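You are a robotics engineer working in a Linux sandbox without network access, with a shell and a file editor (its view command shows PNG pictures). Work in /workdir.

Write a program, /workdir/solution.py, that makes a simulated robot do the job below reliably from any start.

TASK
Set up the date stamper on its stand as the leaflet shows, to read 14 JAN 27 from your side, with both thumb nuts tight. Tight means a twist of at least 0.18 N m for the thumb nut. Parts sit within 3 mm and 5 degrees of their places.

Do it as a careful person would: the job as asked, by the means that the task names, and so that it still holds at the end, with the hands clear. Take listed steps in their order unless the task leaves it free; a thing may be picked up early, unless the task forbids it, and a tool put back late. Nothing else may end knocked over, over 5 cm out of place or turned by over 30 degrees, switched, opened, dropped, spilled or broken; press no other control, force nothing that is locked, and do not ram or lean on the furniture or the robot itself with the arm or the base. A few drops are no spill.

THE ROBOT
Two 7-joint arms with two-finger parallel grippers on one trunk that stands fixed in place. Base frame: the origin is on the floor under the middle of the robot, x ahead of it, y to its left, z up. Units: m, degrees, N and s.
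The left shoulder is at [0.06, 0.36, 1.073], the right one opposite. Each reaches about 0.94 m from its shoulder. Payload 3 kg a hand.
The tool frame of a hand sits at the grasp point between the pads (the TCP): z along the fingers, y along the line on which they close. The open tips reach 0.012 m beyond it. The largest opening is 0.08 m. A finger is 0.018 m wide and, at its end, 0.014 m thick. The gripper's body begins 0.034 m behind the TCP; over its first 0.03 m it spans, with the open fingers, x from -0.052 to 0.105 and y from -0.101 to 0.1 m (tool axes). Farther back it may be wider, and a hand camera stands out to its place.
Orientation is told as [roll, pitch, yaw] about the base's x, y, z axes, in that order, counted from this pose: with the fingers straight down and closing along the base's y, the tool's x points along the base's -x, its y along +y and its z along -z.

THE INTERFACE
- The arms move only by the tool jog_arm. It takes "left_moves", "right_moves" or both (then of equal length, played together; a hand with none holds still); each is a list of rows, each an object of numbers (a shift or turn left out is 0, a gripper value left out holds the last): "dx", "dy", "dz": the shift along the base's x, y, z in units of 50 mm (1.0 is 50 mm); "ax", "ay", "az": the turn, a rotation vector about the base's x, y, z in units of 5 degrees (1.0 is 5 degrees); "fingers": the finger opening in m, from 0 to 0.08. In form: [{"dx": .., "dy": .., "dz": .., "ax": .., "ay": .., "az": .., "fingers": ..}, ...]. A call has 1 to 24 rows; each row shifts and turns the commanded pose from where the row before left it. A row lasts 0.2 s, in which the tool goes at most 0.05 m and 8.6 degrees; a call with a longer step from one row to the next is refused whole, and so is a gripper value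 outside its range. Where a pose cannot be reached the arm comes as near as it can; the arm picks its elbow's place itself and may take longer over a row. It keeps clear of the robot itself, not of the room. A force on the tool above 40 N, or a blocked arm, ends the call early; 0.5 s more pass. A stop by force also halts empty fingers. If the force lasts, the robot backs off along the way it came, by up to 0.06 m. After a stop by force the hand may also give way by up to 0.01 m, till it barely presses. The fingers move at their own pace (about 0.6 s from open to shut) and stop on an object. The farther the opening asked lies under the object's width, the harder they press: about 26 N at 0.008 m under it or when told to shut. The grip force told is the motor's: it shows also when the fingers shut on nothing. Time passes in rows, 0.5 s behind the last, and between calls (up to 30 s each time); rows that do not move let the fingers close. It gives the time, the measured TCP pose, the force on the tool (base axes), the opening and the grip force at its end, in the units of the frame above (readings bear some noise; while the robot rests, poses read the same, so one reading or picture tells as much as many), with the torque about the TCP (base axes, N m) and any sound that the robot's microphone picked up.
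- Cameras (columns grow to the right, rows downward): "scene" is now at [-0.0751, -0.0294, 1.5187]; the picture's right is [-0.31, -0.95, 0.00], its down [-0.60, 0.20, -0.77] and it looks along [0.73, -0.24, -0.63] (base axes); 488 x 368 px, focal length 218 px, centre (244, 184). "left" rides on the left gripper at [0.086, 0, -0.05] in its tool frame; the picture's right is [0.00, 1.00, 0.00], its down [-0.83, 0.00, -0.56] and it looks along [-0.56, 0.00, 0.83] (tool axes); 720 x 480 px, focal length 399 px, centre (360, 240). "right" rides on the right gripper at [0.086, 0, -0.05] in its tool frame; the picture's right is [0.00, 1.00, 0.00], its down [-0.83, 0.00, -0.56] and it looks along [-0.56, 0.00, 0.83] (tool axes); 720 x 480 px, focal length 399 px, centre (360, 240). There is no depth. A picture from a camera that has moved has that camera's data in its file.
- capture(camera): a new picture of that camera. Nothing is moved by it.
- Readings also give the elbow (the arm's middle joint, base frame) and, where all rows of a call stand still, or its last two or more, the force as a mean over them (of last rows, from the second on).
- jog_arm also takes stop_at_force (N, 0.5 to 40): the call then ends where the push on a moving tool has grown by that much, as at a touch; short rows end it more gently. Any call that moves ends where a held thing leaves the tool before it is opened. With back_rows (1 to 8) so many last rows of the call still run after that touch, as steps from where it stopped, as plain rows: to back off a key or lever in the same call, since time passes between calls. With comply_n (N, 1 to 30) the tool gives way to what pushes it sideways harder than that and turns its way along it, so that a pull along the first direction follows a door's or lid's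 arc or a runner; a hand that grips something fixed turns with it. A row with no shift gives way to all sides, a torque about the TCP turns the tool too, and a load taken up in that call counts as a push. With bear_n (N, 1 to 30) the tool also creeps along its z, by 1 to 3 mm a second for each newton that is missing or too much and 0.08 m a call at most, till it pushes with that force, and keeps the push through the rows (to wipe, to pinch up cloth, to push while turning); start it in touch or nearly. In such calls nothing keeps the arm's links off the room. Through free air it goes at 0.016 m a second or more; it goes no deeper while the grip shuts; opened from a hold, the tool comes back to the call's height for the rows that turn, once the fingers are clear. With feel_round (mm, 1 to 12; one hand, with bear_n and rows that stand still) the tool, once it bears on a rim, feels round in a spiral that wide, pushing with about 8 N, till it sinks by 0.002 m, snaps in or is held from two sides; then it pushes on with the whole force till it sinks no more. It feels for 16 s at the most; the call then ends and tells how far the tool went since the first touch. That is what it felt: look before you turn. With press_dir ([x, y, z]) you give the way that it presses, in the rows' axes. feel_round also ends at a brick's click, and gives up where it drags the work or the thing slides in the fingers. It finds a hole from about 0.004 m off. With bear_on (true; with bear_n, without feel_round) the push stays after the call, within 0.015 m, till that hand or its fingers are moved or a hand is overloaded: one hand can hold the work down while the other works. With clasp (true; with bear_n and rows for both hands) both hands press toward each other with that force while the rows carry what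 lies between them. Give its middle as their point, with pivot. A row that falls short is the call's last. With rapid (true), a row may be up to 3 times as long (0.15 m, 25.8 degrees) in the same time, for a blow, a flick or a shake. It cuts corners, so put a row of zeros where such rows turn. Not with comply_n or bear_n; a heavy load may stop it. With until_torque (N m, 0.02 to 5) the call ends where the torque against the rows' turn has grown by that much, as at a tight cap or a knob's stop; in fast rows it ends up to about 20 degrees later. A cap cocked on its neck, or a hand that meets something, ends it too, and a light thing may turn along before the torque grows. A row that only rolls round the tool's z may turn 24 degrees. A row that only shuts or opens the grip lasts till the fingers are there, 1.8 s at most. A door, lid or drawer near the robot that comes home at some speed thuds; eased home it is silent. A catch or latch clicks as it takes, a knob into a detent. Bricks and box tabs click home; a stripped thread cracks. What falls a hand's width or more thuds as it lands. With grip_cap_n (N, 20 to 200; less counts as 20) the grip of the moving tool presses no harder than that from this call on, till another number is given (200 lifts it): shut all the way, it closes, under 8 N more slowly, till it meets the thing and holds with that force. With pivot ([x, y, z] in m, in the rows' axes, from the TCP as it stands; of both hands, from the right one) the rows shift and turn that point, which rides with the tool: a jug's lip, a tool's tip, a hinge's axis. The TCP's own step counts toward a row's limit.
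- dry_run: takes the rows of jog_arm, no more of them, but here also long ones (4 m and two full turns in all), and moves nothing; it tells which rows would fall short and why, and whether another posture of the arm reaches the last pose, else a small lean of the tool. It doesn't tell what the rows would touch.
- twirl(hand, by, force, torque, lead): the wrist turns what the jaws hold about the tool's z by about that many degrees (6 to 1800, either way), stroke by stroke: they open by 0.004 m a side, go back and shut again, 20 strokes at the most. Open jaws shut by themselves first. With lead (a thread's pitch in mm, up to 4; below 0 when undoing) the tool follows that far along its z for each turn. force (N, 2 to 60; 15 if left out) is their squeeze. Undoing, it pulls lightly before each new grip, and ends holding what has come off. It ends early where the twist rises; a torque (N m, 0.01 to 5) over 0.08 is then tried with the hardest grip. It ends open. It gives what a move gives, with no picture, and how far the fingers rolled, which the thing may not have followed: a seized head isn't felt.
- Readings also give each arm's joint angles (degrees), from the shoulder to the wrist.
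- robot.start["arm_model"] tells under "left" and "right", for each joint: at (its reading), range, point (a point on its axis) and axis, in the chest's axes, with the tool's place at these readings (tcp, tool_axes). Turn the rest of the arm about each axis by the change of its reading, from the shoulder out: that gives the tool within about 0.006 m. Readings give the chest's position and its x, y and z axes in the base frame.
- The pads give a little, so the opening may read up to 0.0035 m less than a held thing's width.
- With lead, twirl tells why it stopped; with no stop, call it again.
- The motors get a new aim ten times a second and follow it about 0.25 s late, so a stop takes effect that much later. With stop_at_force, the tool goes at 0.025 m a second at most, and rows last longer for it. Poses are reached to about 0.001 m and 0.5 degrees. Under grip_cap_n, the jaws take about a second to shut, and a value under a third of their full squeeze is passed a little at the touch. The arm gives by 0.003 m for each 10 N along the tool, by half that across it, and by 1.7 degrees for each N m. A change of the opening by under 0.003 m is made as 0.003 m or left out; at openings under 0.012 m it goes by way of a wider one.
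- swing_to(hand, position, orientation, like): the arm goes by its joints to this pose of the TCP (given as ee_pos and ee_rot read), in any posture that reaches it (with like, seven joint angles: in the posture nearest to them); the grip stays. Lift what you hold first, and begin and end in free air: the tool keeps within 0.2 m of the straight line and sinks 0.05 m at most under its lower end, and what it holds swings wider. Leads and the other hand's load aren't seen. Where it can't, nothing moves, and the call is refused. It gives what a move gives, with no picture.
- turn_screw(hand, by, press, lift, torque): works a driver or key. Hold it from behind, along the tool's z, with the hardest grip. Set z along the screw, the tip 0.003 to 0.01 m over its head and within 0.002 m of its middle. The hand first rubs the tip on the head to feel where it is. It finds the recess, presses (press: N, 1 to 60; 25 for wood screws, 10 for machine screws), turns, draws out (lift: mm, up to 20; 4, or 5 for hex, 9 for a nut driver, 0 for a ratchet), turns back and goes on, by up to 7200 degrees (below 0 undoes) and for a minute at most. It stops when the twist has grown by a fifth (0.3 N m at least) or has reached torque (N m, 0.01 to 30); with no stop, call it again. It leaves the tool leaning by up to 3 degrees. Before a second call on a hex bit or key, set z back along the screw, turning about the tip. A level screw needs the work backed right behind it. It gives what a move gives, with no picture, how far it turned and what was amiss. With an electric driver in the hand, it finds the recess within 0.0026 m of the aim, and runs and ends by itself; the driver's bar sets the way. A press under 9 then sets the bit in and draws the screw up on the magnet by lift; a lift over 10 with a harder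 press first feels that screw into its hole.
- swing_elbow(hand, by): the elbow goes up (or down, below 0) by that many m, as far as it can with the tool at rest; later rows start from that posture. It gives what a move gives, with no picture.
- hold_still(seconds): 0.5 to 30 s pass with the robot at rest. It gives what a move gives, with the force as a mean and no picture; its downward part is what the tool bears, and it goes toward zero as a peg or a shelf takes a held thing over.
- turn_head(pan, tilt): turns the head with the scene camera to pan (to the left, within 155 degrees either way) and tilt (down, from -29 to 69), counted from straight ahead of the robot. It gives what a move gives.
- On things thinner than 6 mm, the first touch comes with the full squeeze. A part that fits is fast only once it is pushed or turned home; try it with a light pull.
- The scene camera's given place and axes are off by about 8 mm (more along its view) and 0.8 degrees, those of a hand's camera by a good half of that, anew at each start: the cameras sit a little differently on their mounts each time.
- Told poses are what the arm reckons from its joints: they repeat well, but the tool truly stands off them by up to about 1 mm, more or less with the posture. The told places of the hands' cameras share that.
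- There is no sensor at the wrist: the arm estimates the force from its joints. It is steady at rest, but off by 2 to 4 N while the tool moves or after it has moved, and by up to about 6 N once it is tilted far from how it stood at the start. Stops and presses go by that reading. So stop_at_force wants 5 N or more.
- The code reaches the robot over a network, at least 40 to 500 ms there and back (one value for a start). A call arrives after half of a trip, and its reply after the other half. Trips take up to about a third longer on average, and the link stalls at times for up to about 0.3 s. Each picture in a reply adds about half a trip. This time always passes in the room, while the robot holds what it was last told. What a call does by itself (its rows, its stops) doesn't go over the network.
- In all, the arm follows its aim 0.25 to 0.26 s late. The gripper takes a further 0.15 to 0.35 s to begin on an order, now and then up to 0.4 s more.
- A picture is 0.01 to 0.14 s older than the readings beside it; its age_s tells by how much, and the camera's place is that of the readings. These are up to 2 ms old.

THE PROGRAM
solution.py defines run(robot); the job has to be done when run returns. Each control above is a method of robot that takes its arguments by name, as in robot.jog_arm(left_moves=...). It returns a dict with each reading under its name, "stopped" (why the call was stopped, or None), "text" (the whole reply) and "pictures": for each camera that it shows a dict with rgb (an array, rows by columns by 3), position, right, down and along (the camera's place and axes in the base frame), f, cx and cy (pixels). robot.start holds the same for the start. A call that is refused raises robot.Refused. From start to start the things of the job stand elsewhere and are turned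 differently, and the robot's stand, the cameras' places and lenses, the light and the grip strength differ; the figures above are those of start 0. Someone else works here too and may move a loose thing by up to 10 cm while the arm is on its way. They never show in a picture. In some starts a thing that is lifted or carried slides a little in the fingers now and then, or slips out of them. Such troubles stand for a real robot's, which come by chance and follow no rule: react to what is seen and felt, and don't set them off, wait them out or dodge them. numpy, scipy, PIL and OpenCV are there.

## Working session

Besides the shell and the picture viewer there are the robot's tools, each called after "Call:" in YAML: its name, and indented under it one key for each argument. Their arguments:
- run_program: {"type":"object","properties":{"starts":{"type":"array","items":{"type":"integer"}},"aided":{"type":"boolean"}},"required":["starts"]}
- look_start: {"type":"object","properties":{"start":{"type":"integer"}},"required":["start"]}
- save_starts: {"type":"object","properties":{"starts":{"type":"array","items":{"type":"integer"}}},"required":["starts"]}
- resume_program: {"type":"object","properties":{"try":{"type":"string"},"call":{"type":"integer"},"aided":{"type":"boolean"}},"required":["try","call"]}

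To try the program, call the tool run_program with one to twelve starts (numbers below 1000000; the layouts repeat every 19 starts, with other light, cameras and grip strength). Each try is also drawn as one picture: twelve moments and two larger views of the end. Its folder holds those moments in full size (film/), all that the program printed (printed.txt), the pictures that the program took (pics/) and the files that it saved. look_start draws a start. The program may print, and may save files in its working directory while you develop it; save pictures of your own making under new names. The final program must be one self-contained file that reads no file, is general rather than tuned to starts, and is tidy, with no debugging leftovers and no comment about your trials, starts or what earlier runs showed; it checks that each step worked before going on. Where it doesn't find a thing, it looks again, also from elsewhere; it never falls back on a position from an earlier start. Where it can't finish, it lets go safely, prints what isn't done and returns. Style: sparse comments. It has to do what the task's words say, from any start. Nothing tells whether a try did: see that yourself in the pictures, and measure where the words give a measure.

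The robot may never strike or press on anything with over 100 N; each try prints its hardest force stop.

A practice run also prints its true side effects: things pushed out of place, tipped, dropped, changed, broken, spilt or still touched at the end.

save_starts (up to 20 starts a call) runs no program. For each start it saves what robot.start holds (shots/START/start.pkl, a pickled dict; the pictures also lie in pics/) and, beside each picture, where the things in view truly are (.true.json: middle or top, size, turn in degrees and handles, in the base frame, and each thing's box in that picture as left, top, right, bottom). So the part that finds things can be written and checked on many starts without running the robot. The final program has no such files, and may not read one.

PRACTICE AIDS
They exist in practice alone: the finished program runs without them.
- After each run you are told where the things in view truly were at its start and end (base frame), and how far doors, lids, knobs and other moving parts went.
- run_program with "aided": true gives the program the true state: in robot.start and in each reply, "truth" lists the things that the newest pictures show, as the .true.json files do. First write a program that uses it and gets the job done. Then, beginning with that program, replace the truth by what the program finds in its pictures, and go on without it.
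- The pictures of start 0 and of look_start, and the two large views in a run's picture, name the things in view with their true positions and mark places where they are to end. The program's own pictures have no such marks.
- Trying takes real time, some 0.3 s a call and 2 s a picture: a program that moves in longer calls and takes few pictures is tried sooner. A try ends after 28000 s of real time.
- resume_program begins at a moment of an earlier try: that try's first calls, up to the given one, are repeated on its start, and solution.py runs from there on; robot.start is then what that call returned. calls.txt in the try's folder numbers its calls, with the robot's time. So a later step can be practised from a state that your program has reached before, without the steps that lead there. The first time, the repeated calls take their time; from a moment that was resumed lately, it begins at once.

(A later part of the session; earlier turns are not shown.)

```bash
cd /workdir/work; cat src/e_scene.py; cat lib.py ed.py show.py ov.py t7.py
```

```text
# ---------------------------------------------------------------- the scene

KINDS = {'leaflet': LEAFLET, 'stand': STAND, 'board': BOARD, 'frame': FRAME, 'handle': HANDLE, 'day': DAY, 'month': MONTH,
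         'first nut': NUT, 'second nut': NUT, 'spare day': SPARES[0], 'spare month': SPARES[1], 'year': YEAR,
         'spare year': SPARES[2]}
BLOCKS, NUTS = ('day', 'month', 'year'), ('first nut', 'second nut')

# In the leaflet's order: each part's base, its places on that, and its height over them where it first meets the base (mm).
Seat = collections.namedtuple('Seat', 'base places entry')
SEATS = {'frame': Seat('stand', [(0, 0, 29.7)], 6),
         **{name: Seat('frame', [(x, 0, -3.9)], 18) for name, x in zip(BLOCKS, (-29.5, 0, 29.5))},
         'handle': Seat('frame', [(0, 0, 27.2)], 17),
         **{name: Seat('frame', [(x, 0, 33.3) for x in STUDS], 11) for name in NUTS}}
THREAD_START = 6.3 * MM
WORKPLACE = np.array([(0.5, -0.84), (1.02, 0.17)])


class Relief:
    """The height of the table and the things on it, cell by cell."""
    LOW, SIZE = np.array([0.2, -1.1]), (520, 780)
    POINTS = LOW + np.moveaxis(np.indices(SIZE), 0, -1) * CELL

    def __init__(self, table, solids, margin=0.0, clutter=None):
        self.z = np.full(self.SIZE, table, np.float32)
        if clutter is not None:
            self.z[clutter] += 45 * MM
        # To the left lies another workplace, which is kept clear of.
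        self.z += (self.POINTS[..., 1] > 0.14) * np.clip(1.8 * (self.POINTS[..., 0] - 0.79), 0.02, 0.27)
        for shape, T in solids:
            points = apply(T, shape.cloud)
            np.maximum.at(self.z, self.cells(points), points[:, 2].astype(np.float32))
        self.z = grown(self.z, margin)

    @classmethod
    def cells(cls, points):
        return tuple(np.clip(((points[..., k] - cls.LOW[k]) / CELL + 0.5).astype(np.int32), 0, cls.SIZE[k] - 1) for k in (0, 1))

    def gap(self, points):
        return (points[..., 2] - self.z[self.cells(points)]).min(-1)


def grown(image, margin):
    size = 2 * int(round(margin / CELL)) + 1
    return cv2.dilate(image.astype(np.float32), cv2.getStructuringElement(cv2.MORPH_ELLIPSE, (size, size)))


class Scene:
    def __init__(self):
        self.table, self.front = 0.73, 0.0
        self.bodies = {}
        self.doubted = []
        self.clutter = np.zeros(Relief.SIZE, bool)

    def solids(self, *without):
        return [body.solid for name, body in self.bodies.items() if name not in without]

    def relief(self, margin, *without, cautious=False):
        return Relief(self.table, self.solids(*without), margin, self.clutter if cautious else None)

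    def goals(self, name, turns=None):
        """The poses in which a part counts as seated, with the date reading from the robot's side."""
        base = self.bodies[SEATS[name].base].T
        base = base @ pose(yaw=180) if base[1, 0] > 0 else base
        turns = turns or {FRAME: (0, 180), HANDLE: (0, 180), NUT: range(0, 360, 15)}.get(KINDS[name], (0,))
        goals = [base @ pose(np.multiply(place, MM), yaw=yaw) for place in SEATS[name].places for yaw in turns]
        rivals = [self.bodies[n].middle for n in NUTS if name in NUTS and n != name and n in self.bodies]
        return [T for T in goals if all(np.linalg.norm(T[:2, 3] - p[:2]) > 6 * MM for p in rivals)]

    def sits(self, name):
        base = SEATS[name].base
        if name not in self.bodies or base not in self.bodies or base in SEATS and not self.sits(base):
            return False
        T = self.bodies[name].T
        for goal in self.goals(name):
            off = (T - goal)[:3, 3]
            if name in NUTS:
                off[2] -= np.clip(off[2], 0, THREAD_START)
            if np.linalg.norm(off) < 2.8 * MM and angle_between(T, goal) < (11 if name in NUTS else 4):
                return True
        return False

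    def lies_on_frame(self, name):
        x, y, z = apply(inverse(self.bodies['frame'].T), self.bodies[name].middle) / MM
        return abs(x) < 75 and abs(y) < 20 and 7 < z < 70

    def judged(self, name, T, views, slack=3.0, floor=None, known=False):
        """The thing fitted to the views from about T on: level as it is, or askew where that is clearly better.

        A known thing is judged by its edges alone, since glare may hide its colour and lettering."""
        kind, others = KINDS[name], self.solids(name)
        body = fitted(Body(kind, T), views, others, LONG if known and kind.long else FLAT, slack, pose(yaw=heading(T[:, 0])))
        colour = 1.0 if known else colouring(body, views, others)
        if body.score * max(colour, 0.5 * (kind.ink is not None)) < 0.6 * LIKELY:
            return Body(kind, T, 0.0)
        if floor is not None:
            askew = fitted(body, views, others, ASKEW, slack=2)
            if askew.score > body.score + 0.1 and floor.gap(apply(askew.T, kind.shape.skin)) < 2 * MM:
                body = askew
        body, lettering = read(body, views, others)
        body.score *= lettering > 0 if known else max(colour * lettering, 4 * (lettering - 1.05))
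        return body

    def confirm(self, name, views, slack=3.0, askew=False, known=True):
        """Corrects the pose of a thing, and of what sits on it, if it shows about where it is believed to be."""
        old = self.bodies[name]
        floor = self.relief(0, name) if askew else None
        starts = [old.T @ pose((x * MM, 0, 0)) for x in ((0, -6, 6) if old.kind.long and not known else (0,))]
        body = max((self.judged(name, T, views, slack, floor, known) for T in starts), key=lambda body: body.score)
        log('    confirm', name, body.score, (body.T - old.T)[:3, 3] / MM, angle_between(body.T, old.T))  #dbg
        if body.score < (LIKELY if known else SURE):
            return False
        if name in ('stand', 'frame') and angle_between(body.T, old.T) < 20:
            for part in [part for part in SEATS if self.sits(part)]:
                self.bodies[part] = Body(KINDS[part], body.T @ inverse(old.T) @ self.bodies[part].T)
        self.bodies[name] = body
        return True

    def search(self, name, sweep, hints=(), plainly=False):
        """Looks for a thing at the hinted poses, then all over: plainly standing on the table, or however it can lie."""
        kind, floor, found = KINDS[name], self.relief(0, name), []
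        ground = floor.z[Relief.cells(sweep.points)]
        levels = [self.table] + [T[2, 3] + shape.boxes[0, 2, 1] for shape, T in self.solids(name)
                                 if shape in (BOARD.shape, STAND.shape, FRAME.shape, HANDLE.shape) and name in SEATS]

        def merit(body):
            return body.score * 0.8 ** sum(np.linalg.norm(body.middle - p) < 6 * MM for p in self.doubted)

        def weigh(poses):
            bodies = [self.judged(name, T, sweep.views, 8 if kind is LEAFLET else 3, None if plainly else floor) for T in poses]
            found.extend(body for body in bodies if body.score)
            likely = [body for body in bodies if body.score >= LIKELY and not self.overlaps(body, name)]
            return max([best, *likely], key=lambda body: merit(body) + 0.01 * (body is best))

        def certain():
            return merit(best) > (SURE + 0.1 if tilt_of(best.T) > 5 and name in SEATS else SURE)

        best = Body(kind, np.eye(4), 0.0)
        best = weigh(hints)
        for (rest, period), z in list(itertools.product(kind.rests, levels))[:1 if plainly else None]:
            allowed = grown(abs(ground - z) < 2 * MM, 4 * MM) * (sweep.points[..., 0] > self.front)
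            yaws = np.arange(-120, -60, 1.5) if kind is LEAFLET else np.arange(0, period, min(12, 0.17 / kind.shape.radius))
            if allowed.any() and not certain():
                best = weigh(T for _, T in sweep.guesses(kind, rest, yaws, z, allowed, 8))
        suspects = list(found) if name in SEATS and not plainly and not certain() else []
        for _ in range(3):
            if suspects:
                suspect = max(suspects, key=merit)
                best = weigh(self.leaning_poses(name, suspect, sweep.views, floor))
                suspects = [b for b in suspects if np.linalg.norm(b.middle - suspect.middle) > 25 * MM and merit(best) < SURE]
        self.bodies.pop(name, None)
        if best.score:
            self.bodies[name] = Body(kind, best.T, merit(best))

    def leaning_poses(self, name, suspect, views, floor):
        """Poses near a rough find in which the thing would lean on something."""
        kind, middle, views = suspect.kind, suspect.middle[:2], views_of(suspect, views, 5)
        sweep = Sweep(views, middle - 0.03, middle + 0.03)
        yaws = heading(suspect.T[:, 0]) + np.r_[-12:13:2, 168:193:2] if kind.long else range(0, 360, 15)
        top = min(floor.z[Relief.cells(sweep.points)].max(), self.table + 0.06)
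        guesses = [guess for z in np.arange(self.table, top + 2 * MM, 7 * MM) for rest in kind.leanings()
                   for guess in sweep.guesses(kind, rest, yaws, z, 1, 1)]
        poses = [fitted(Body(kind, T), views, self.solids(name), ASKEW).T for _, T in sorted(guesses, key=lambda g: -g[0])[:30]]
        return [T for T in poses if floor.gap(apply(T, kind.shape.skin)) < 2.5 * MM]

    def overlaps(self, body, name):
        points = apply(body.T, np.r_[body.kind.shape.skin, body.kind.paint])
        return points[:, 2].min() < self.table - 3 * MM or any(
            np.linalg.norm(apply(T, shape.middle) - body.middle) < 8 * MM
            or shape.distance(apply(inverse(T), points)).min() < -3 * MM for shape, T in self.solids(name))

    def take_stock(self, views, held=None):
        """Keeps the things that still show where they were, and searches for the others."""
        sweep, known = Sweep(views, *WORKPLACE), dict(self.bodies)
        covered = [name for name in BLOCKS if self.sits(name)]
        for name in known:
            doubted = any(np.linalg.norm(known[name].middle - p) < 6 * MM for p in self.doubted)
            if name == held or doubted or not self.confirm(name, views, known=False):
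                del self.bodies[name]
        for name in KINDS:
            if name in covered and self.sits('handle'):
                self.bodies[name] = Body(KINDS[name], self.goals(name)[0])
            if name in self.bodies or name == held:
                continue
            hints = [known[name].T] if name in known else []
            if name in SEATS and SEATS[name].base in self.bodies and known:
                heights = np.linspace(0, THREAD_START, 4) if name in NUTS else [0]
                hints += [shifted(T, z * UP) for T in self.goals(name, (0,)) for z in heights]
            self.search(name, sweep, hints)
        self.find_clutter(sweep)

    def find_front(self, sweep):
        across = sweep.level('edges', self.table)[0, BORDER:-BORDER, BORDER:-BORDER].mean(1)
        self.front = sweep.low[0] + CELL * across[:int(0.17 / CELL)].argmin()

    def find_clutter(self, sweep):
        """Marks what has not the table's colour and is none of the known things."""
        plain = sweep.level('grey', self.table)[0, BORDER:-BORDER, BORDER:-BORDER] > 0.2
        self.clutter[Relief.cells(sweep.points)] = ndimage.binary_opening(~plain, iterations=3)
        self.clutter &= (self.relief(14 * MM).z < self.table + MM) & (Relief.POINTS[..., 0] > self.front + 0.01)

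    def free_spots(self, name, near, shoulders, count=5):
        """Roomy places on the table, well within reach, to put a thing down."""
        points = Relief.POINTS
        free = (self.relief(0, name, cautious=True).z < self.table + MM) & (points[..., 0] > self.front + 0.01)
        free &= points[..., 1] > WORKPLACE[0, 1] + 0.08
        room = ndimage.distance_transform_edt(free) * CELL
        merit = np.minimum(room, KINDS[name].shape.radius + 0.03)
        merit += 0.15 * np.minimum(points[..., 0] - self.front, 0.15) - 0.02 * np.linalg.norm(points - near[:2], axis=2)
        merit[room < 0.025] = -1
        for shoulder in shoulders:
            merit[np.linalg.norm(points - shoulder[:2], axis=2) > (0.74 if shoulder[1] < 0 else 0.84)] = -1
        spots = []
        while len(spots) < count and merit.max() > -1:
            spots.append(points[np.unravel_index(merit.argmax(), merit.shape)])
            merit[np.linalg.norm(points - spots[-1], axis=2) < 0.06] = -1
        return spots


def calibrate(scene, views, pads, x):
    """Fits the camera's seat, the table's height and the things' places to all views at once."""
    names = [name for name in scene.bodies if name != 'leaflet']
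    sets = [(k, view.edges(*scene.bodies[name].solid, scene.solids(name)))
            for k, name in enumerate(names) for view in views_of(scene.bodies[name], views, 5)]
    sets = [(k, edges) for k, edges in sets if len(edges.points) > 8]

    def places(x):
        return [nudged(scene.bodies[name].T, (dx, dy, x[6], 0, 0, yaw)) for name, (dx, dy, yaw) in zip(names, x[7:].reshape(-1, 3))]

    def transforms(x):
        camera, bodies = inverse(nudged(CAMERA_MOUNT, x)), places(x)
        return [camera] + [camera @ inverse(edges.view.tool) @ bodies[k] for k, edges in sets]

    x = align([pads] + [edges for _, edges in sets], transforms, np.r_[x, np.zeros(1 + 3 * len(names))],
              MOUNT_SPREADS + [5] + [3] * 3 * len(names), (3, 2, 1.5, 1, 1))
    for name, T in zip(names, places(x)):
        scene.bodies[name].T = T
    scene.table += x[6] * MM
    return nudged(CAMERA_MOUNT, x)


def table_colour(views, table):
    grid = np.stack(np.meshgrid(np.arange(0.6, 0.8, 0.01), np.arange(-0.75, 0.1, 0.01), [table]), -1).reshape(-1, 3)
    colours = np.vstack([v.sample(v.project(grid[v.visible(grid, v.own_bodies())])) for v in views])
    light = colours.mean(1, keepdims=True) + 1
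    return np.median(colours / light, 0) * np.median(light)
from u import *
import time
for f in sorted(glob.glob('/workdir/work/src/*.py')): exec(compile(open(f).read(),f,'exec'))
np.set_printoptions(precision=2,suppress=True,linewidth=170)
def mkview(d,mount,white=None):
    T=np.eye(4); T[:3,:3]=d['R']; T[:3,3]=d['p']
    return View(d['pic'],T,d.get('w',0.08),mount,white)
def draw(view,sets,s=3,gain=1,flip=True,size=500):
    uv=np.vstack([e.uv for e in sets])
    lo=np.maximum(uv.min(0)-10,0).astype(int); hi=np.minimum(uv.max(0)+10,view.size).astype(int)
    s=min(s,size/(hi-lo).max())
    im=np.clip(cv2.resize(view.rgb[lo[1]:hi[1],lo[0]:hi[0]].astype(np.uint8),None,fx=s,fy=s,interpolation=cv2.INTER_CUBIC)*float(gain),0,255).astype(np.uint8)
    for e in sets:
        w=(e.weights*np.exp(-0.5*e.offsets**2)).max(1)
        for p,wi in zip(e.uv,w):
            q=((p-lo+0.5)*s-0.5)*16
            cv2.circle(im,(int(q[0]),int(q[1])),14,(0,255,0) if wi>0.25 else (255,0,255),-1,cv2.LINE_AA,4)
    return im[::-1,::-1] if flip else im
def truth_of(s):
    out=[]
    for f in glob.glob(f'/workdir/shots/{s%19}/pics/*.true.json'):
        import json
        j=json.load(open(f)); j=j['things'] if isinstance(j,dict) and 'things' in j else j
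        for t in j:
            if not any(o['name']==t['name'] and o['centre']==t['centre'] for o in out): out.append(t)
    return out

def table_white(V):
    g=np.stack(np.meshgrid(np.arange(.6,.8,.01),np.arange(-.75,0.1,.01),[.73]),-1).reshape(-1,3)
    W=np.vstack([v.sample(v.project(g[v.visible(g,v.own_bodies())])) for v in V]); b=W.mean(1,keepdims=True)+1
    return (np.median(W/b,0)*np.median(b)).astype(np.float32)
def log(*a): print(*a)
def get(run,k):
    d=load(f'/workdir/runs/{run}/v{k:03d}.pkl'); v=mkview(d,d['mount'],d['white']); j=d['job']
    sc=Scene(); sc.table=j['table']; sc.front=j['front']; sc.bodies={n:Body(KINDS[n],T) for n,T in j['bodies'].items()}
    if j['held']: v.held=[(KINDS[j['held']].shape,j['load'])]; sc.bodies.pop(j['held'],None)
    return d,v,j,sc
def sub(f,a,b):
    f='/workdir/work/src/'+f.removesuffix('.py')+'.py'
    s=open(f).read(); assert s.count(a)==1,(f,a,s.count(a)); open(f,'w').write(s.replace(a,b))
def cut(f,a,b,new):
    f='/workdir/work/src/'+f.removesuffix('.py')+'.py'
    s=open(f).read(); assert s.count(a)==1,(f,a,s.count(a)); i=s.index(a); j=s.index(b,i+1) if b else len(s); open(f,'w').write(s[:i]+new+s[j:])
from lib import *
run=sys.argv[1]; ks=list(map(int,sys.argv[2:]))
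ims=[]
for k in ks:
    d=load(f'/workdir/runs/{run}/v{k:03d}.pkl'); im=np.ascontiguousarray(d['pic']['rgb'][::-1,::-1]).astype(np.uint8)
    cv2.putText(im,f'v{k}',(5,470),0,1,(255,255,0),2); ims.append(im)
n=len(ims); sheet(ims,1 if n==1 else 2 if n<=4 else 3,'v0.png',1 if n==1 else 0.85 if n<=4 else 0.6)
from lib import *
ims=[]
for a in sys.argv[1:]:
    run,k,name=a.split(':'); d,v,j,sc=get(run,int(k))
    b=sc.bodies[name] if name in sc.bodies else Body(KINDS[name],v.tool@j['load'])
    if name not in sc.bodies: v.held=[]
    f=fitted(b,[v],sc.solids(name))
    print(a,"score",f.score,'leg',legibility(f,[v],sc.solids(name)).round(2) if f.kind.ink is not None else '', (f.T-b.T)[:3,3]/MM, 'tilt',tilt_of(b.T),'dist',np.linalg.norm(v.eye-b.middle))
    p=apply(f.T,f.kind.paint); p=p[v.visible(p,[*sc.solids(name),*v.own_bodies()])]
    if len(p): print('   colour',v.sample(v.project(p),v.colour(f.kind.colour)).mean(), len(p), np.median(v.sample(v.project(p))/v.white,0))
    e=v.edges(*f.solid,sc.solids(name)).search(inverse(v.camera)@f.T,4)
    im=np.ascontiguousarray(d['pic']['rgb'][::-1,::-1]).astype(np.uint8); ims.append(cv2.resize(im,(540,360)))
    im=np.zeros((360,540,3),np.uint8); q=draw(v,[e],s=5,size=360,gain=1.5); im[:q.shape[0],:q.shape[1]]=q[:360,:540]; ims.append(im)
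sheet(ims,2,'v0.png',1)
from lib import *
def log(*a): pass
for a in sys.argv[1:]:
    run,k,name=a.split(':'); k=int(k)
    d,v,j,sc=get(run,k); V=[get(run,i)[1] for i in range(k-8,k)]; sc.bodies.pop(name,None); t=time.time()
    sc.search(name,Sweep(V,*WORKPLACE)); b=sc.bodies.get(name)
    print(a,f'{time.time()-t:.0f}s',b and (round(b.score,2),b.middle*1000,b.T[2,:3]))
    if b:
        sc.find_clutter(Sweep(V,*WORKPLACE)); t=time.time()
        for _ in range(4):
            m=plan_move(sc,name,sc.goals(name),Arm('right'),Arm('left'))
            if m is None: print('   no plan'); break
            t0=sc.bodies[name].T@m.grasp
            print('   ',m.arm.side,f'{m.cost:.1f}','take z',t0[:3,2],'put z',m.tool[:3,2],m.place[:3,3],f'rest {tilt_of(m.place):.0f} {time.time()-t:.0f}s'); sc.bodies[name].T=m.place
            if m.final: break
```

```bash
cd /workdir/work; cat src/d_find.py; cd ../runs; for s in 39 44; do echo == $s; grep -v confirm 025_start$s/log.txt | cut -c1-260; done
```

```text
# ---------------------------------------------------------------- finding things

CELL, BORDER = 0.002, 120
SURE, LIKELY = 0.5, 0.36
# How far a fit may shift and turn a thing. From close by, little tells where a long thing lies along itself.
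FLAT, ASKEW, LONG = (4, 4, 0.02, 0.02, 0.02, 6), (4, 4, 4, 8, 8, 8), (0.3, 4, 0.02, 0.02, 0.02, 6)


class Body:
    def __init__(self, kind, T, score=1.0):
        self.kind, self.T, self.score = kind, T, score

    @property
    def middle(self):
        return apply(self.T, self.kind.shape.middle)

    @property
    def solid(self):
        return self.kind.shape, self.T


def colour_match(rgb, name):
    """How well colours, given in parts of the table's, agree with a named colour: 0 to 1."""
    r, g, b = np.moveaxis(rgb, -1, 0)
    u, v = (2 * r - g - b) / 6 ** 0.5, (g - b) / 2 ** 0.5
    values = np.degrees(np.arctan2(v, u)), np.hypot(u, v) / (r + g + b + 0.06), (r + g + b) / 3
    match = 1
    for value, (low, high), soft in zip(values, COLOURS[name], (6, 0.05, 0.16)):
        match = match * np.clip(0.5 + np.minimum(value - low, high - value) / soft, 0, 1)
    return match.astype(np.float32)


class Sweep:
    """What the views agree on at any height over a patch of the table, as maps with rows along x."""

    def __init__(self, views, low, high):
        self.low = np.array(low, float)
        self.size = np.ceil((np.array(high) - low) / CELL).astype(int)
        self.points = self.low + np.moveaxis(np.indices(self.size), 0, -1) * CELL
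        self.views, self.cache = views, {}
        self.nearness = [(0.09 / (np.square(self.points - v.eye[:2]).sum(2) + 0.06)).astype(np.float32) ** 3 for v in views]

    def warp(self, view, image, z, fine=1):
        step, corner = CELL / fine, self.low - CELL * (fine - 1) / (2 * fine)
        lens = np.array([[view.f, 0, view.centre[0]], [0, view.f, view.centre[1]], [0, 0, 1]])
        H = lens @ inverse(view.camera)[:3] @ np.array([[0, step, corner[0]], [step, 0, corner[1]], [0, 0, z], [0, 0, 1]])
        return cv2.warpPerspective(image, H, tuple(self.size[::-1] * fine), flags=cv2.INTER_LINEAR | cv2.WARP_INVERSE_MAP)

    def edge_maps(self, view, z):
        image = self.warp(view, view.image, z, fine=2)
        gx, gy = [cv2.Sobel(image, -1, 1 - k, k, scale=1 / 8) for k in (1, 0)]
        third = np.full((1, 3), 1 / 3)
        xx, yy, xy, light = [cv2.transform(a, third) for a in (gx * gx, gy * gy, gx * gy, image)]
        scale = xx + yy + (0.6 + 0.3 * view.grain + 0.025 * light) ** 2
        maps = cv2.GaussianBlur(cv2.merge([(yy - xx) / scale, -2 * xy / scale]), (0, 0), 0.9)
        return cv2.resize(maps, tuple(self.size[::-1]), interpolation=cv2.INTER_AREA)

    def level(self, name, z):
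        """Maps of a colour, or for 'edges' of the cosine and sine of twice their direction."""
        step = CELL if name == 'edges' else 3 * CELL
        key = name, round(z / step)
        if key not in self.cache:
            z, total, weight = key[1] * step, 0, 0.03
            for view, nearness in zip(self.views, self.nearness):
                trust = self.warp(view, view.clear, z) * nearness
                maps = self.edge_maps(view, z) if name == 'edges' else self.warp(view, view.colour(name), z)[..., None]
                total, weight = total + np.moveaxis(maps, 2, 0) * trust, weight + trust
            self.cache[key] = np.pad(total / weight, ((0, 0), (BORDER, BORDER), (BORDER, BORDER)))
        return self.cache[key]

    def gather(self, name, points, weights):
        total = np.zeros(self.size, np.float32)
        for (i, j), z, factors in zip(np.round(points[:, :2] / CELL).astype(int) + BORDER, points[:, 2], weights):
            for image, factor in zip(self.level(name, z), factors):
                cv2.scaleAdd(image[i:i + self.size[0], j:j + self.size[1]], float(factor), total, total)
        return total / len(points)

    def guesses(self, kind, rest, yaws, z, allowed, count):
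        """The likeliest poses, each with its merit, of a thing that rests at height z."""
        shape, above = kind.shape, apply(inverse(rest), 9 * UP)
        edges = shape.outline(above)
        edges = edges[~shape.hides(edges[:, :3], above) & (abs(edges[:, 3:] @ rest[2, :3]) < 0.7)
                      & (apply(rest, edges[:, :3])[:, 2] < 0.09)]
        edges = edges[np.linspace(0, len(edges) - 1, min(len(edges), 110)).astype(int)]
        centred = shifted(rest, (*-apply(rest, edges[:, :3].mean(0))[:2], z))
        best, best_yaw = np.zeros(self.size, np.float32), np.zeros(self.size)
        for yaw in yaws:
            T = pose(yaw=yaw) @ centred
            angle = 2 * np.arctan2(edges[:, 3:] @ T[1, :3], edges[:, 3:] @ T[0, :3])
            score = self.gather('edges', apply(T, edges[:, :3]), np.c_[np.cos(angle), np.sin(angle)])
            score *= np.minimum(2 * self.gather(kind.colour, apply(T, kind.paint[::3]), np.ones((20, 1))), 1)
            best_yaw[score > best] = yaw
            np.maximum(best, score, out=best)
        best *= allowed
        peaks = np.argwhere((best == ndimage.maximum_filter(best, 7)) & (best > max(0.02, 0.4 * best.max())))
        peaks = sorted(map(tuple, peaks), key=lambda p: -best[p])[:count]
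        return [(best[p], pose((*self.points[p], 0), yaw=best_yaw[p]) @ centred) for p in peaks]


def views_of(body, views, most=4):
    seeing = [v for v in views if v.inside(v.project(apply(body.T, body.kind.paint))).any()]
    return sorted(seeing, key=lambda v: np.linalg.norm(v.eye - body.middle) + (not v.visible(body.middle[None], v.own_bodies())[0]))[:most]


def fitted(body, views, others, spreads=FLAT, slack=3.0, axes=np.eye(4)):
    """The body, moved onto its edges in the views and scored. It may begin about `slack` mm off."""
    shape, T = body.solid
    views = views_of(body, views)
    sets = [e for e in (v.edges(shape, T, others) for v in views) if len(e.points) > 8]
    if not sets:
        return Body(body.kind, T, 0.0)
    cameras, start = [inverse(e.view.camera) @ axes for e in sets], inverse(axes) @ T
    widths = np.geomspace(max(1.5, slack * sets[0].view.scale(body.middle)), 1, 5)
    x = align(sets, lambda x: cameras @ nudged(start, x, shape.middle), np.zeros(6), spreads, widths)
    return scored(Body(body.kind, axes @ nudged(start, x, shape.middle)), views, others)


def scored(body, views, others):
    """Scores a body by the share of its edges that show."""
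    edges = []
    for view in views:
        T, width = inverse(view.camera) @ body.T, max(1.2, 0.5 * view.scale(body.middle))
        edges.extend(view.edges(*body.solid, others).search(T, 3 * width).match(T, width)[1])
    body.score = sum(edges) / (len(edges) + 10) / body.kind.contrast
    return body


def colouring(body, views, others):
    """How well a body shows its colour: 0 to 1."""
    paint, matches = apply(body.T, body.kind.paint), []
    for view in views_of(body, views):
        seen = paint[view.visible(paint, [*others, *view.own_bodies()])]
        if len(seen):
            matches.extend(view.sample(view.project(seen), view.colour(body.kind.colour)))
    return min(1.0, np.mean(matches) / 0.5) if len(matches) > 10 else 1.0


def legibility(body, views, others):
    """Correlations of what shows on top of a block with its own word and with its rival's; middling if the top is hidden."""
    points, found, weights = apply(body.T, body.kind.letters), [(0.6, 0.0)], [1e-3]
    shifts = np.array(list(itertools.product(np.linspace(-1, 1, 5), repeat=2))) * MM @ body.T[:3, :2].T
    for view in views_of(body, views):
        keep = view.visible(points, [*others, *view.own_bodies()])
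        facing = unit(view.eye - points[0]) @ body.T[:3, 2]
        if keep.mean() > 0.7 and facing > 0.25:
            seen = view.sample(view.project(points + shifts[:, None])).min(2)
            patches = np.r_[body.kind.ink, seen.reshape(-1, *body.kind.ink.shape[1:])]
            patches = patches - ndimage.gaussian_filter(patches, (0, 2.5, 2.5))
            found.append(np.corrcoef(patches.reshape(len(patches), -1)[:, keep])[:2, 2:].max(1))
            weights.append(facing ** 2)
    return np.average(np.nan_to_num(found), 0, weights)


def read(body, views, others):
    """A standing block turned the way that its lettering runs, and how well that reads: 0 for the wrong word."""
    if body.kind.ink is None or tilt_of(body.T) > 45:
        return body, 1.0
    turned = [Body(body.kind, body.T @ pose(yaw=a), body.score) for a in (0, 90, 180, 270)]
    own, rival = np.array([legibility(b, views, others) for b in turned]).T
    if own.max() > max(own[0] + 0.02, 0.5):
        body = fitted(turned[own.argmax()], views, others, slack=0.7)
    return body, 0.0 if rival.max() > max(own.max(), 0.7) else np.clip((own.max() - 0.25) / 0.45, 0.01, 1.3)
== 39
v7 right camera [ 2.35 -1.28 -1.72 -0.78 -0.07  0.5 ] [109.18 108.44  98.89]
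v7 table 729.99 front 0.55 leaflet 0.75; stand 0.83; board 0.63; frame 0.71; handle 0.62; day 0.88; month 0.90; first nut 0.73; second nut 0.70; year 0.84; spare year 0.47;
v9   grip 30.30 42.50 [-0.6  0.3  2.5]
v10   in hand 0.78 [-0.06  0.65 -0.3 ] 0.21
v11     held 0.74 [ 0.01 -0.01  0.02] 0.06 0.74 [ 0.01 -0.01  0.01] 0.06
v11 DROP handle [ 0.72 -0.55  0.83] [ 0.25  0.1  -0.96]
v12 drop test the hand met something on its way down to the first nut
v20 table 729.99 front 0.55 leaflet 0.75; stand 0.81; board 0.63; frame 0.71; day 0.88; month 0.83; first nut 0.71; second nut 0.71; year 0.84; handle 0.70; spare year 0.46;
v20   short by [ 0.71  0.65 -1.52] 0.41 [24.2, 66.1, 11.8, 58.5, -55.0, 40.6, -101.3] 
v22   grip 20.40 43.40 [ 2.2 -2.6  1. ]
v23   in hand 0.62 [-0.03 -0.15 -0.26] 0.36
v24     held 0.63 [ 0.08 -0.09  0.05] 0.36 0.63 [ 0.15 -0.09  0.15] 0.70
v24   short by [-1.14  0.37  1.1 ] 0.57 [23.7, 36.5, -14.5, 108.6, -11.5, 26.8, 64.5] 
v24 DROP day [ 0.72 -0.26  0.83] [ 0.22 -0.2  -0.96]
v26   grip 24.40 43.00 [ 0.4 -0.4  0.7]
v27   in hand 0.65 [0.19 0.12 0.  ] 0.57
v28     held 0.68 [-0.04  0.01 -0.16] 0.42 0.68 [-0.08  0.02 -0.18] 0.78
v28 DROP second nut [ 0.67 -0.13  0.83] [ 0.2  -0.12 -0.97]
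v36 table 729.99 front 0.55 leaflet 0.76; stand 0.81; board 0.63; frame 0.71; month 0.83; first nut 0.72; year 0.85; handle 0.69; day 0.68; second nut 0.68; spare year 0.48;
v36 FRAME 8.37 right lean 0.00 0.04 seat
v38   grip 39.60 43.30 [1.  0.8 1. ]
v39   in hand 0.68 [ 0.01  0.21 -0.13] 0.32
v40     held 0.74 [-0.15 -0.08  0.37] 0.41 0.75 [-0.31 -0.08  0.35] 0.85
v41     held 0.77 [ 0.03  0.02 -0.12] 0.13 0.77 [ 0.03  0.02 -0.12] 0.14
v42     held 0.76 [-0.01 -0.    0.01] 0.03 0.76 [-0.01 -0.    0.01] 0.03
v42   sunk [0.08 0.29 0.16] [0.7 0.5 1. ]
v43 DAY 23.20 right lean 43.00 30.00 [ 0.7  -0.58  0.73]
v44 SURPRISE the hand met something on its way down to the day
v44   short by [-1.  -1.1  0.2] 0.00 [19.6, 34.0, 1.8, 101.3, -44.8, 68.9, -45.2] 
v52 table 729.99 front 0.55 leaflet 0.76; stand 0.79; board 0.62; month 0.83; first nut 0.74; year 0.88; handle 0.70; day 0.68; second nut 0.68; frame 0.77; spare year 0.36;
v52 DAY 23.54 right lean 13.00 60.00 [ 0.68 -0.3   0.73]
v54   grip 21.10 42.60 [ 2.5  0.1 -0.3]
v55   in hand 0.59 [-0.47  0.09  0.06] 0.32
v56     held 0.61 [ 0.    0.05 -0.02] 0.05 0.61 [ 0.01  0.05 -0.01] 0.07
v56   short by [-0.85  2.   -0.07] 0.45 [52.0, 42.6, -42.3, 117.9, -115.1, 22.8, -12.0] 
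v56   down [ 0.05 -0.3   0.01] [ 2.8 -3.4  4.7]
v57 DAY 1.37 right lean 0.00 0.05 seat
v59   grip 20.00 43.00 [1.4 0.5 1.2]
v60   in hand 0.63 [ 0.86 -0.03 -0.41] 0.19
v61     held 0.69 [ 0.14 -0.02  0.09] 0.52 0.70 [ 0.28 -0.02  0.16] 1.02
v62     held 0.68 [ 0.06 -0.09 -0.03] 0.22 0.60 [ 1.84 -0.08 -0.57] 6.82
v63     held 0.66 [0.03 0.01 0.03] 0.13 0.58 [ 1.8   0.03 -0.54] 6.66
v63   sunk [ 0.51 -0.28  0.38] [ 1.1 -0.3  0.5]
v64 MONTH 0.58 right lean 0.02 0.05 seat
v65 SURPRISE the hand met something on its way down to the month
v73 table 729.99 front 0.55 leaflet 0.76; stand 0.80; board 0.62; month 0.85; first nut 0.74; year 0.88; handle 0.70; second nut 0.68; frame 0.76; day 0.95; spare year 0.36;
v73 MONTH 1.77 right lean 0.02 0.06 seat
v75   grip 20.40 43.10 [-0.3  0.4 -1.2]
v76   in hand 0.64 [-0.34 -0.07  0.47] 0.43
v77     held 0.68 [ 0.11  0.01 -0.01] 0.42 0.68 [0.15 0.01 0.02] 0.56
v78     held 0.69 [-0.02  0.07  0.13] 0.16 0.69 [-0.04  0.07  0.12] 0.21
v79     held 0.70 [-0.01 -0.03 -0.04] 0.10 0.70 [-0.02 -0.03 -0.04] 0.13
v79   sunk [-0.35 -0.01  0.16] [0.7 0.7 0.4]
v80 YEAR 6.30 right lean 0.00 0.07 seat
v82   grip 20.00 42.90 [-0.2 -0.3 -0.9]
v83   in hand 0.58 [ 0.43 -0.   -0.07] 0.22
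v84     held 0.62 [ 0.01 -0.   -0.  ] 0.04 0.62 [ 0.31 -0.   -0.04] 1.15
v85     held 0.55 [ 0.09 -0.12 -0.02] 0.33 0.57 [ 0.36 -0.13  0.  ] 1.35
v86     held 0.57 [ 0.1  -0.02 -0.03] 0.39 0.53 [-0.39 -0.01 -0.82] 1.44
v86   sunk [ 0.25 -0.33  0.54] [-0.7 -0.5  2.1]
v89 HANDLE 26.07 right lean 1.94 2.00 [ 0.74 -0.57  0.74]
v91   grip 30.30 43.10 [ 1.4 -0.4 -0.8]
v92   in hand 0.76 [0.14 0.3  0.32] 0.44
v93     held 0.73 [-0.01  0.03  0.02] 0.08 0.72 [-0.02  0.04  0.23] 0.82
v93   down [ 0.5   0.21 -0.16] [ 2.  -0.3  2.6]
v94 HANDLE 15.80 right lean 21.99 65.00 [ 0.74 -0.6   0.73]
v96   grip 30.70 42.80 [-0.2 -0.6 -0.4]
v97   in hand 0.65 [-0.58  0.11  0.3 ] 0.38
v98     held 0.69 [ 0.02 -0.01  0.41] 0.10 0.69 [ 0.03 -0.02  0.39] 0.18
v98   down [ 0.6  -0.23  0.59] [1.8 1.4 0.2]
v99 HANDLE 0.01 right lean 0.00 0.08 seat
v101   grip 30.30 43.00 [ 0.7  0.9 -1.8]
v102   in hand 0.81 [-0.08  0.31  0.27] 0.13
v103     held 0.79 [ 0.08 -0.05 -0.04] 0.20 0.79 [ 0.1  -0.05 -0.05] 0.24
v104     held 0.76 [-0.06 -0.07  0.05] 0.15 0.76 [-0.08 -0.07  0.07] 0.20
v105     held 0.72 [-0.02  0.02  0.03] 0.07 0.72 [-0.03  0.02  0.04] 0.09
v105   sunk [ 0.26 -0.43 -0.  ] [ 0.9  0.7 -0.2]
v106 FIRST NUT 0.01 right lean 0.01 0.09 seat
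v108   grip 24.80 43.20 [ 0.8  0.5 -0.7]
v109   in hand 0.66 [-0.56 -0.15  0.2 ] 0.43
v110     held 0.67 [-0.05  0.03 -0.17] 0.49 0.67 [-0.09  0.02 -0.2 ] 0.85
v111     held 0.67 [ 0.04  0.02 -0.26] 0.32 0.68 [ 0.15  0.06 -0.35] 1.35
v112     held 0.69 [ 0.05  0.01 -0.08] 0.47 0.69 [ 0.11  0.02 -0.09] 1.03
v112   sunk [-0.12  0.19  0.03] [ 1.2  2.3 -0.3]
v113 SECOND NUT 0.94 right lean 0.00 0.08 seat
v113   short by [ 0.56 -0.87  2.72] 0.55 [-7.8, 48.6, 31.1, 99.7, -36.2, 42.1, -137.8] 
v113   short by [ 0.76 -0.57  2.82] 0.27 [-8.1, 48.7, 31.3, 99.6, -36.1, 42.0, -138.3] 
v114   short by [2.78 0.9  2.82] 0.81 [-6.6, 48.3, 29.8, 99.6, -35.1, 41.2, -131.6] ght joints allow a turn about the tool's z of: [300.0, -90.0]
chest position: [-0.0004, 0.0, 1.0731]
chest axes: [[1.0, 0.0, 0.0003], [0.0, 1.0, 0.0], [-0.0003, 0.0, 1.0]]
head pan, tilt: [-8.7, 43.5]
v114   short by [0.88 1.3  3.12] 0.44 [-6.8, 48.1, 30.0, 99.8, -34.8, 41.3, -131.4] 
v114 SURPRISE the arm fell short
v114   short by [ -4.9  -1.3 -11.5] 1.87 [-11.9, 38.9, 36.4, 102.6, -28.1, 48.6, -135.0] 
right joints allow a turn about the tool's z of: [300.0, -90.0]
chest position: [-0.0001, -0.0001, 1.0731]
chest axes: [[1.0, 0.0, 0.0], [0.0, 1.0, 0.0], [0.0, 0.0, 1.0]]
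head pan, tilt: [-8.7, 43.5]
v122 table 729.99 front 0.55 leaflet 0.76; stand 0.79; board 0.63; second nut 0.68; frame 0.75; handle 0.76; first nut 0.69; day 1.00; month 1.00; year 1.00; spare year 0.36;
v122 SECOND NUT 0.95 right lean 0.01 0.10 seat
v122   short by [0.09 0.71 2.92] 0.44 [7.6, 43.6, 13.9, 101.2, -16.7, 37.1, 22.7] 
v122   short by [0.19 0.71 2.82] 0.44 [7.6, 43.7, 13.9, 101.2, -16.7, 37.1, 22.7] 
v123   short by [0.87 0.61 2.82] 0.41 [7.5, 43.8, 14.1, 100.8, -16.6, 37.6, 22.2] 
v123   short by [0.87 0.41 2.92] 0.31 [7.3, 43.7, 14.2, 101.2, -16.5, 36.9, 22.1] 
v123 SURPRISE the arm fell short
v123   short by [ -2.8  -2.1 -11.6] 1.39 [4.5, 33.7, 17.5, 103.7, -12.3, 44.7, 19.1] right joints allow a turn about the tool's z of: [140.0, -250.0]
chest position: [-0.0001, -0.0001, 1.0731]
chest axes: [[1.0, 0.0, 0.0], [0.0, 1.0, 0.0], [0.0, 0.0, 1.0]]
head pan, tilt: [-8.7, 43.5]
v131 table 729.99 front 0.55 leaflet 0.76; stand 0.82; board 0.62; second nut 0.69; frame 0.74; handle 0.76; first nut 0.70; day 1.00; month 1.00; year 1.00; spare year 0.37;
v131 SECOND NUT 0.94 right lean 0.01 0.11 seat
v131   short by [-0.16  2.56 -1.38] 0.34 [-18.6, 44.7, 45.1, 101.0, -39.3, 51.4, -147.3] 
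v131   short by [-0.56  0.26  2.62] 0.42 [-14.2, 52.2, 38.9, 98.9, -44.6, 45.6, -144.9] 
v131   short by [0.74 0.16 2.62] 0.20 [-14.3, 52.3, 38.9, 98.7, -44.5, 45.6, -145.0] 
v132   short by [0.94 0.43 2.31] 0.42 [-13.9, 52.3, 38.7, 98.6, -44.5, 45.5, -144.2] 
v132   short by [0.94 0.13 2.21] 0.59 [-13.9, 52.2, 38.6, 98.7, -44.7, 45.3, -144.1] 
v132 SURPRISE the hand met something on its way down to the second nut
v132   short by [1.3 0.5 0.8] 0.55 [-33.3, 19.3, 13.5, 108.1, -9.8, 64.4, -15.3] 
v137   short by [ 0.1 -1.3  0.8] 0.22 [-14.9, 29.6, 20.8, 92.5, -11.7, 60.2, 9.3] 
v139   short by [ 1.1  0.8 -0.7] 0.28 [-8.0, 22.8, 7.0, 104.6, -3.6, 52.8, 80.9] 
v140 table 729.99 front 0.55 leaflet 0.76; stand 0.80; board 0.61; second nut 0.70; frame 0.77; handle 0.78; first nut 0.70; day 1.00; month 1.00; year 1.00; spare year 0.36;
v140 SECOND NUT 0.92 right lean 0.01 0.12 seat
v140   short by [-0.03  0.92  2.42] 0.62 [-1.0, 46.0, 23.5, 100.3, -27.8, 39.6, 11.7] 
v140   short by [0.57 1.02 2.62] 0.28 [-1.3, 46.1, 23.7, 100.3, -27.5, 39.2, 11.5] 
v141   short by [0.41 0.59 2.71] 0.36 [-1.4, 46.1, 23.7, 100.2, -27.6, 39.6, 11.0] 
v141   short by [0.31 0.39 2.61] 0.50 [-1.4, 46.0, 23.6, 100.5, -27.8, 39.0, 11.0] 
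v141 SURPRISE the hand met something on its way down to the second nut
== 44
v7 right camera [ 0.39 -4.57  7.83 -0.02 -0.25 -0.06] [84.21 88.51 81.88]
v7 table 729.50 front 0.55 leaflet 0.74; stand 0.74; board 0.59; frame 0.70; handle 0.62; day 0.85; month 0.77; first nut 0.67; second nut 0.66; year 0.72;
v9   grip 20.10 43.10 [ 0.3  4.  -0.1]
v10   in hand 0.49 [-0.51  0.06  0.09] 0.42
v11     held 0.55 [ 0.08 -0.01 -0.17] 0.30 0.58 [ 0.47 -0.01  0.4 ] 1.73
v11 DROP month [ 0.73 -0.6   0.83] [ 0.59  0.14 -0.8 ]
v13   grip 20.10 43.10 [-2.2  0.5 -0.8]
v14   in hand 0.52 [ 0.35 -0.17  0.3 ] 0.28
v15     held 0.53 [ 0.07  0.   -0.04] 0.26 0.58 [ 0.67 -0.    0.65] 2.49
v15 DROP year [ 0.77 -0.33  0.83] [ 0.39 -0.49 -0.78]
v16 drop test the hand met something on its way down to the first nut
v24 table 729.50 front 0.55 leaflet 0.72; stand 0.73; board 0.58; frame 0.69; handle 0.63; day 0.86; first nut 0.68; second nut 0.68; month 0.63; year 0.62;
v26   grip 39.40 43.10 [-2.6  2.   0.8]
v27   in hand 0.70 [-0.06  0.   -0.09] 0.48
v28     held 0.67 [-0.11  0.05 -0.02] 0.34 0.67 [-0.12  0.05 -0.03] 0.35
v28 DROP frame [ 0.75 -0.27  0.83] [ 0.08  0.31 -0.95]
v36 table 729.50 front 0.55 leaflet 0.73; stand 0.73; board 0.54; handle 0.63; day 0.86; first nut 0.66; second nut 0.65; month 0.66; frame 0.73; year 0.64;
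v36 SURPRISE there is no way to take the frame to its place
v44 table 729.50 front 0.55 leaflet 0.73; stand 0.73; board 0.58; handle 0.63; day 0.87; first nut 0.68; second nut 0.67; month 0.64; frame 0.74; year 0.64;
v44 SURPRISE there is no way to take the frame to its place
v52 table 729.50 front 0.55 leaflet 0.74; stand 0.74; board 0.57; handle 0.62; day 0.86; first nut 0.66; second nut 0.66; month 0.64; frame 0.73; year 0.63;
v52 SURPRISE there is no way to take the frame to its place
v60 table 729.50 front 0.55 leaflet 0.74; stand 0.74; board 0.57; handle 0.62; day 0.88; first nut 0.68; second nut 0.68; month 0.65; frame 0.73; year 0.65;
v60 SURPRISE there is no way to take the frame to its place
v68 table 729.50 front 0.55 leaflet 0.73; stand 0.73; board 0.59; handle 0.63; day 0.87; first nut 0.68; second nut 0.66; month 0.64; frame 0.74; year 0.64;
v68 SURPRISE there is no way to take the frame to its place
v76 table 729.50 front 0.55 leaflet 0.74; stand 0.74; board 0.57; handle 0.62; day 0.86; first nut 0.67; second nut 0.68; month 0.64; frame 0.73; year 0.65;
v76 SURPRISE there is no way to take the frame to its place
```

```bash
cd /workdir/work; python3 show.py 025_start39 12 44 65 114; grep -n -A3 "jog_arm" ../runs/025_start39/calls.txt | head -20; ls ../runs/025_start39 | grep -v pkl
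```

```text
1:1 3.0 s jog_arm
2:2 4.2 s jog_arm
3:3 6.7 s jog_arm
4-4 6.8 s capture
5:5 9.1 s jog_arm
6-6 9.2 s capture
7:7 11.5 s jog_arm
8-8 11.6 s capture
9:9 15.2 s jog_arm
10-10 15.3 s capture
11:11 18.8 s jog_arm
12-12 18.9 s capture
13:13 21.2 s jog_arm
14-14 21.3 s capture
15:15 23.6 s jog_arm
16-16 23.8 s capture
17:17 27.3 s jog_arm
18-18 27.4 s capture
19-19 52.5 s dry_run
20-20 52.6 s dry_run
calls.txt
film
film.png
log.txt
pics
printed.txt
solution.py
```

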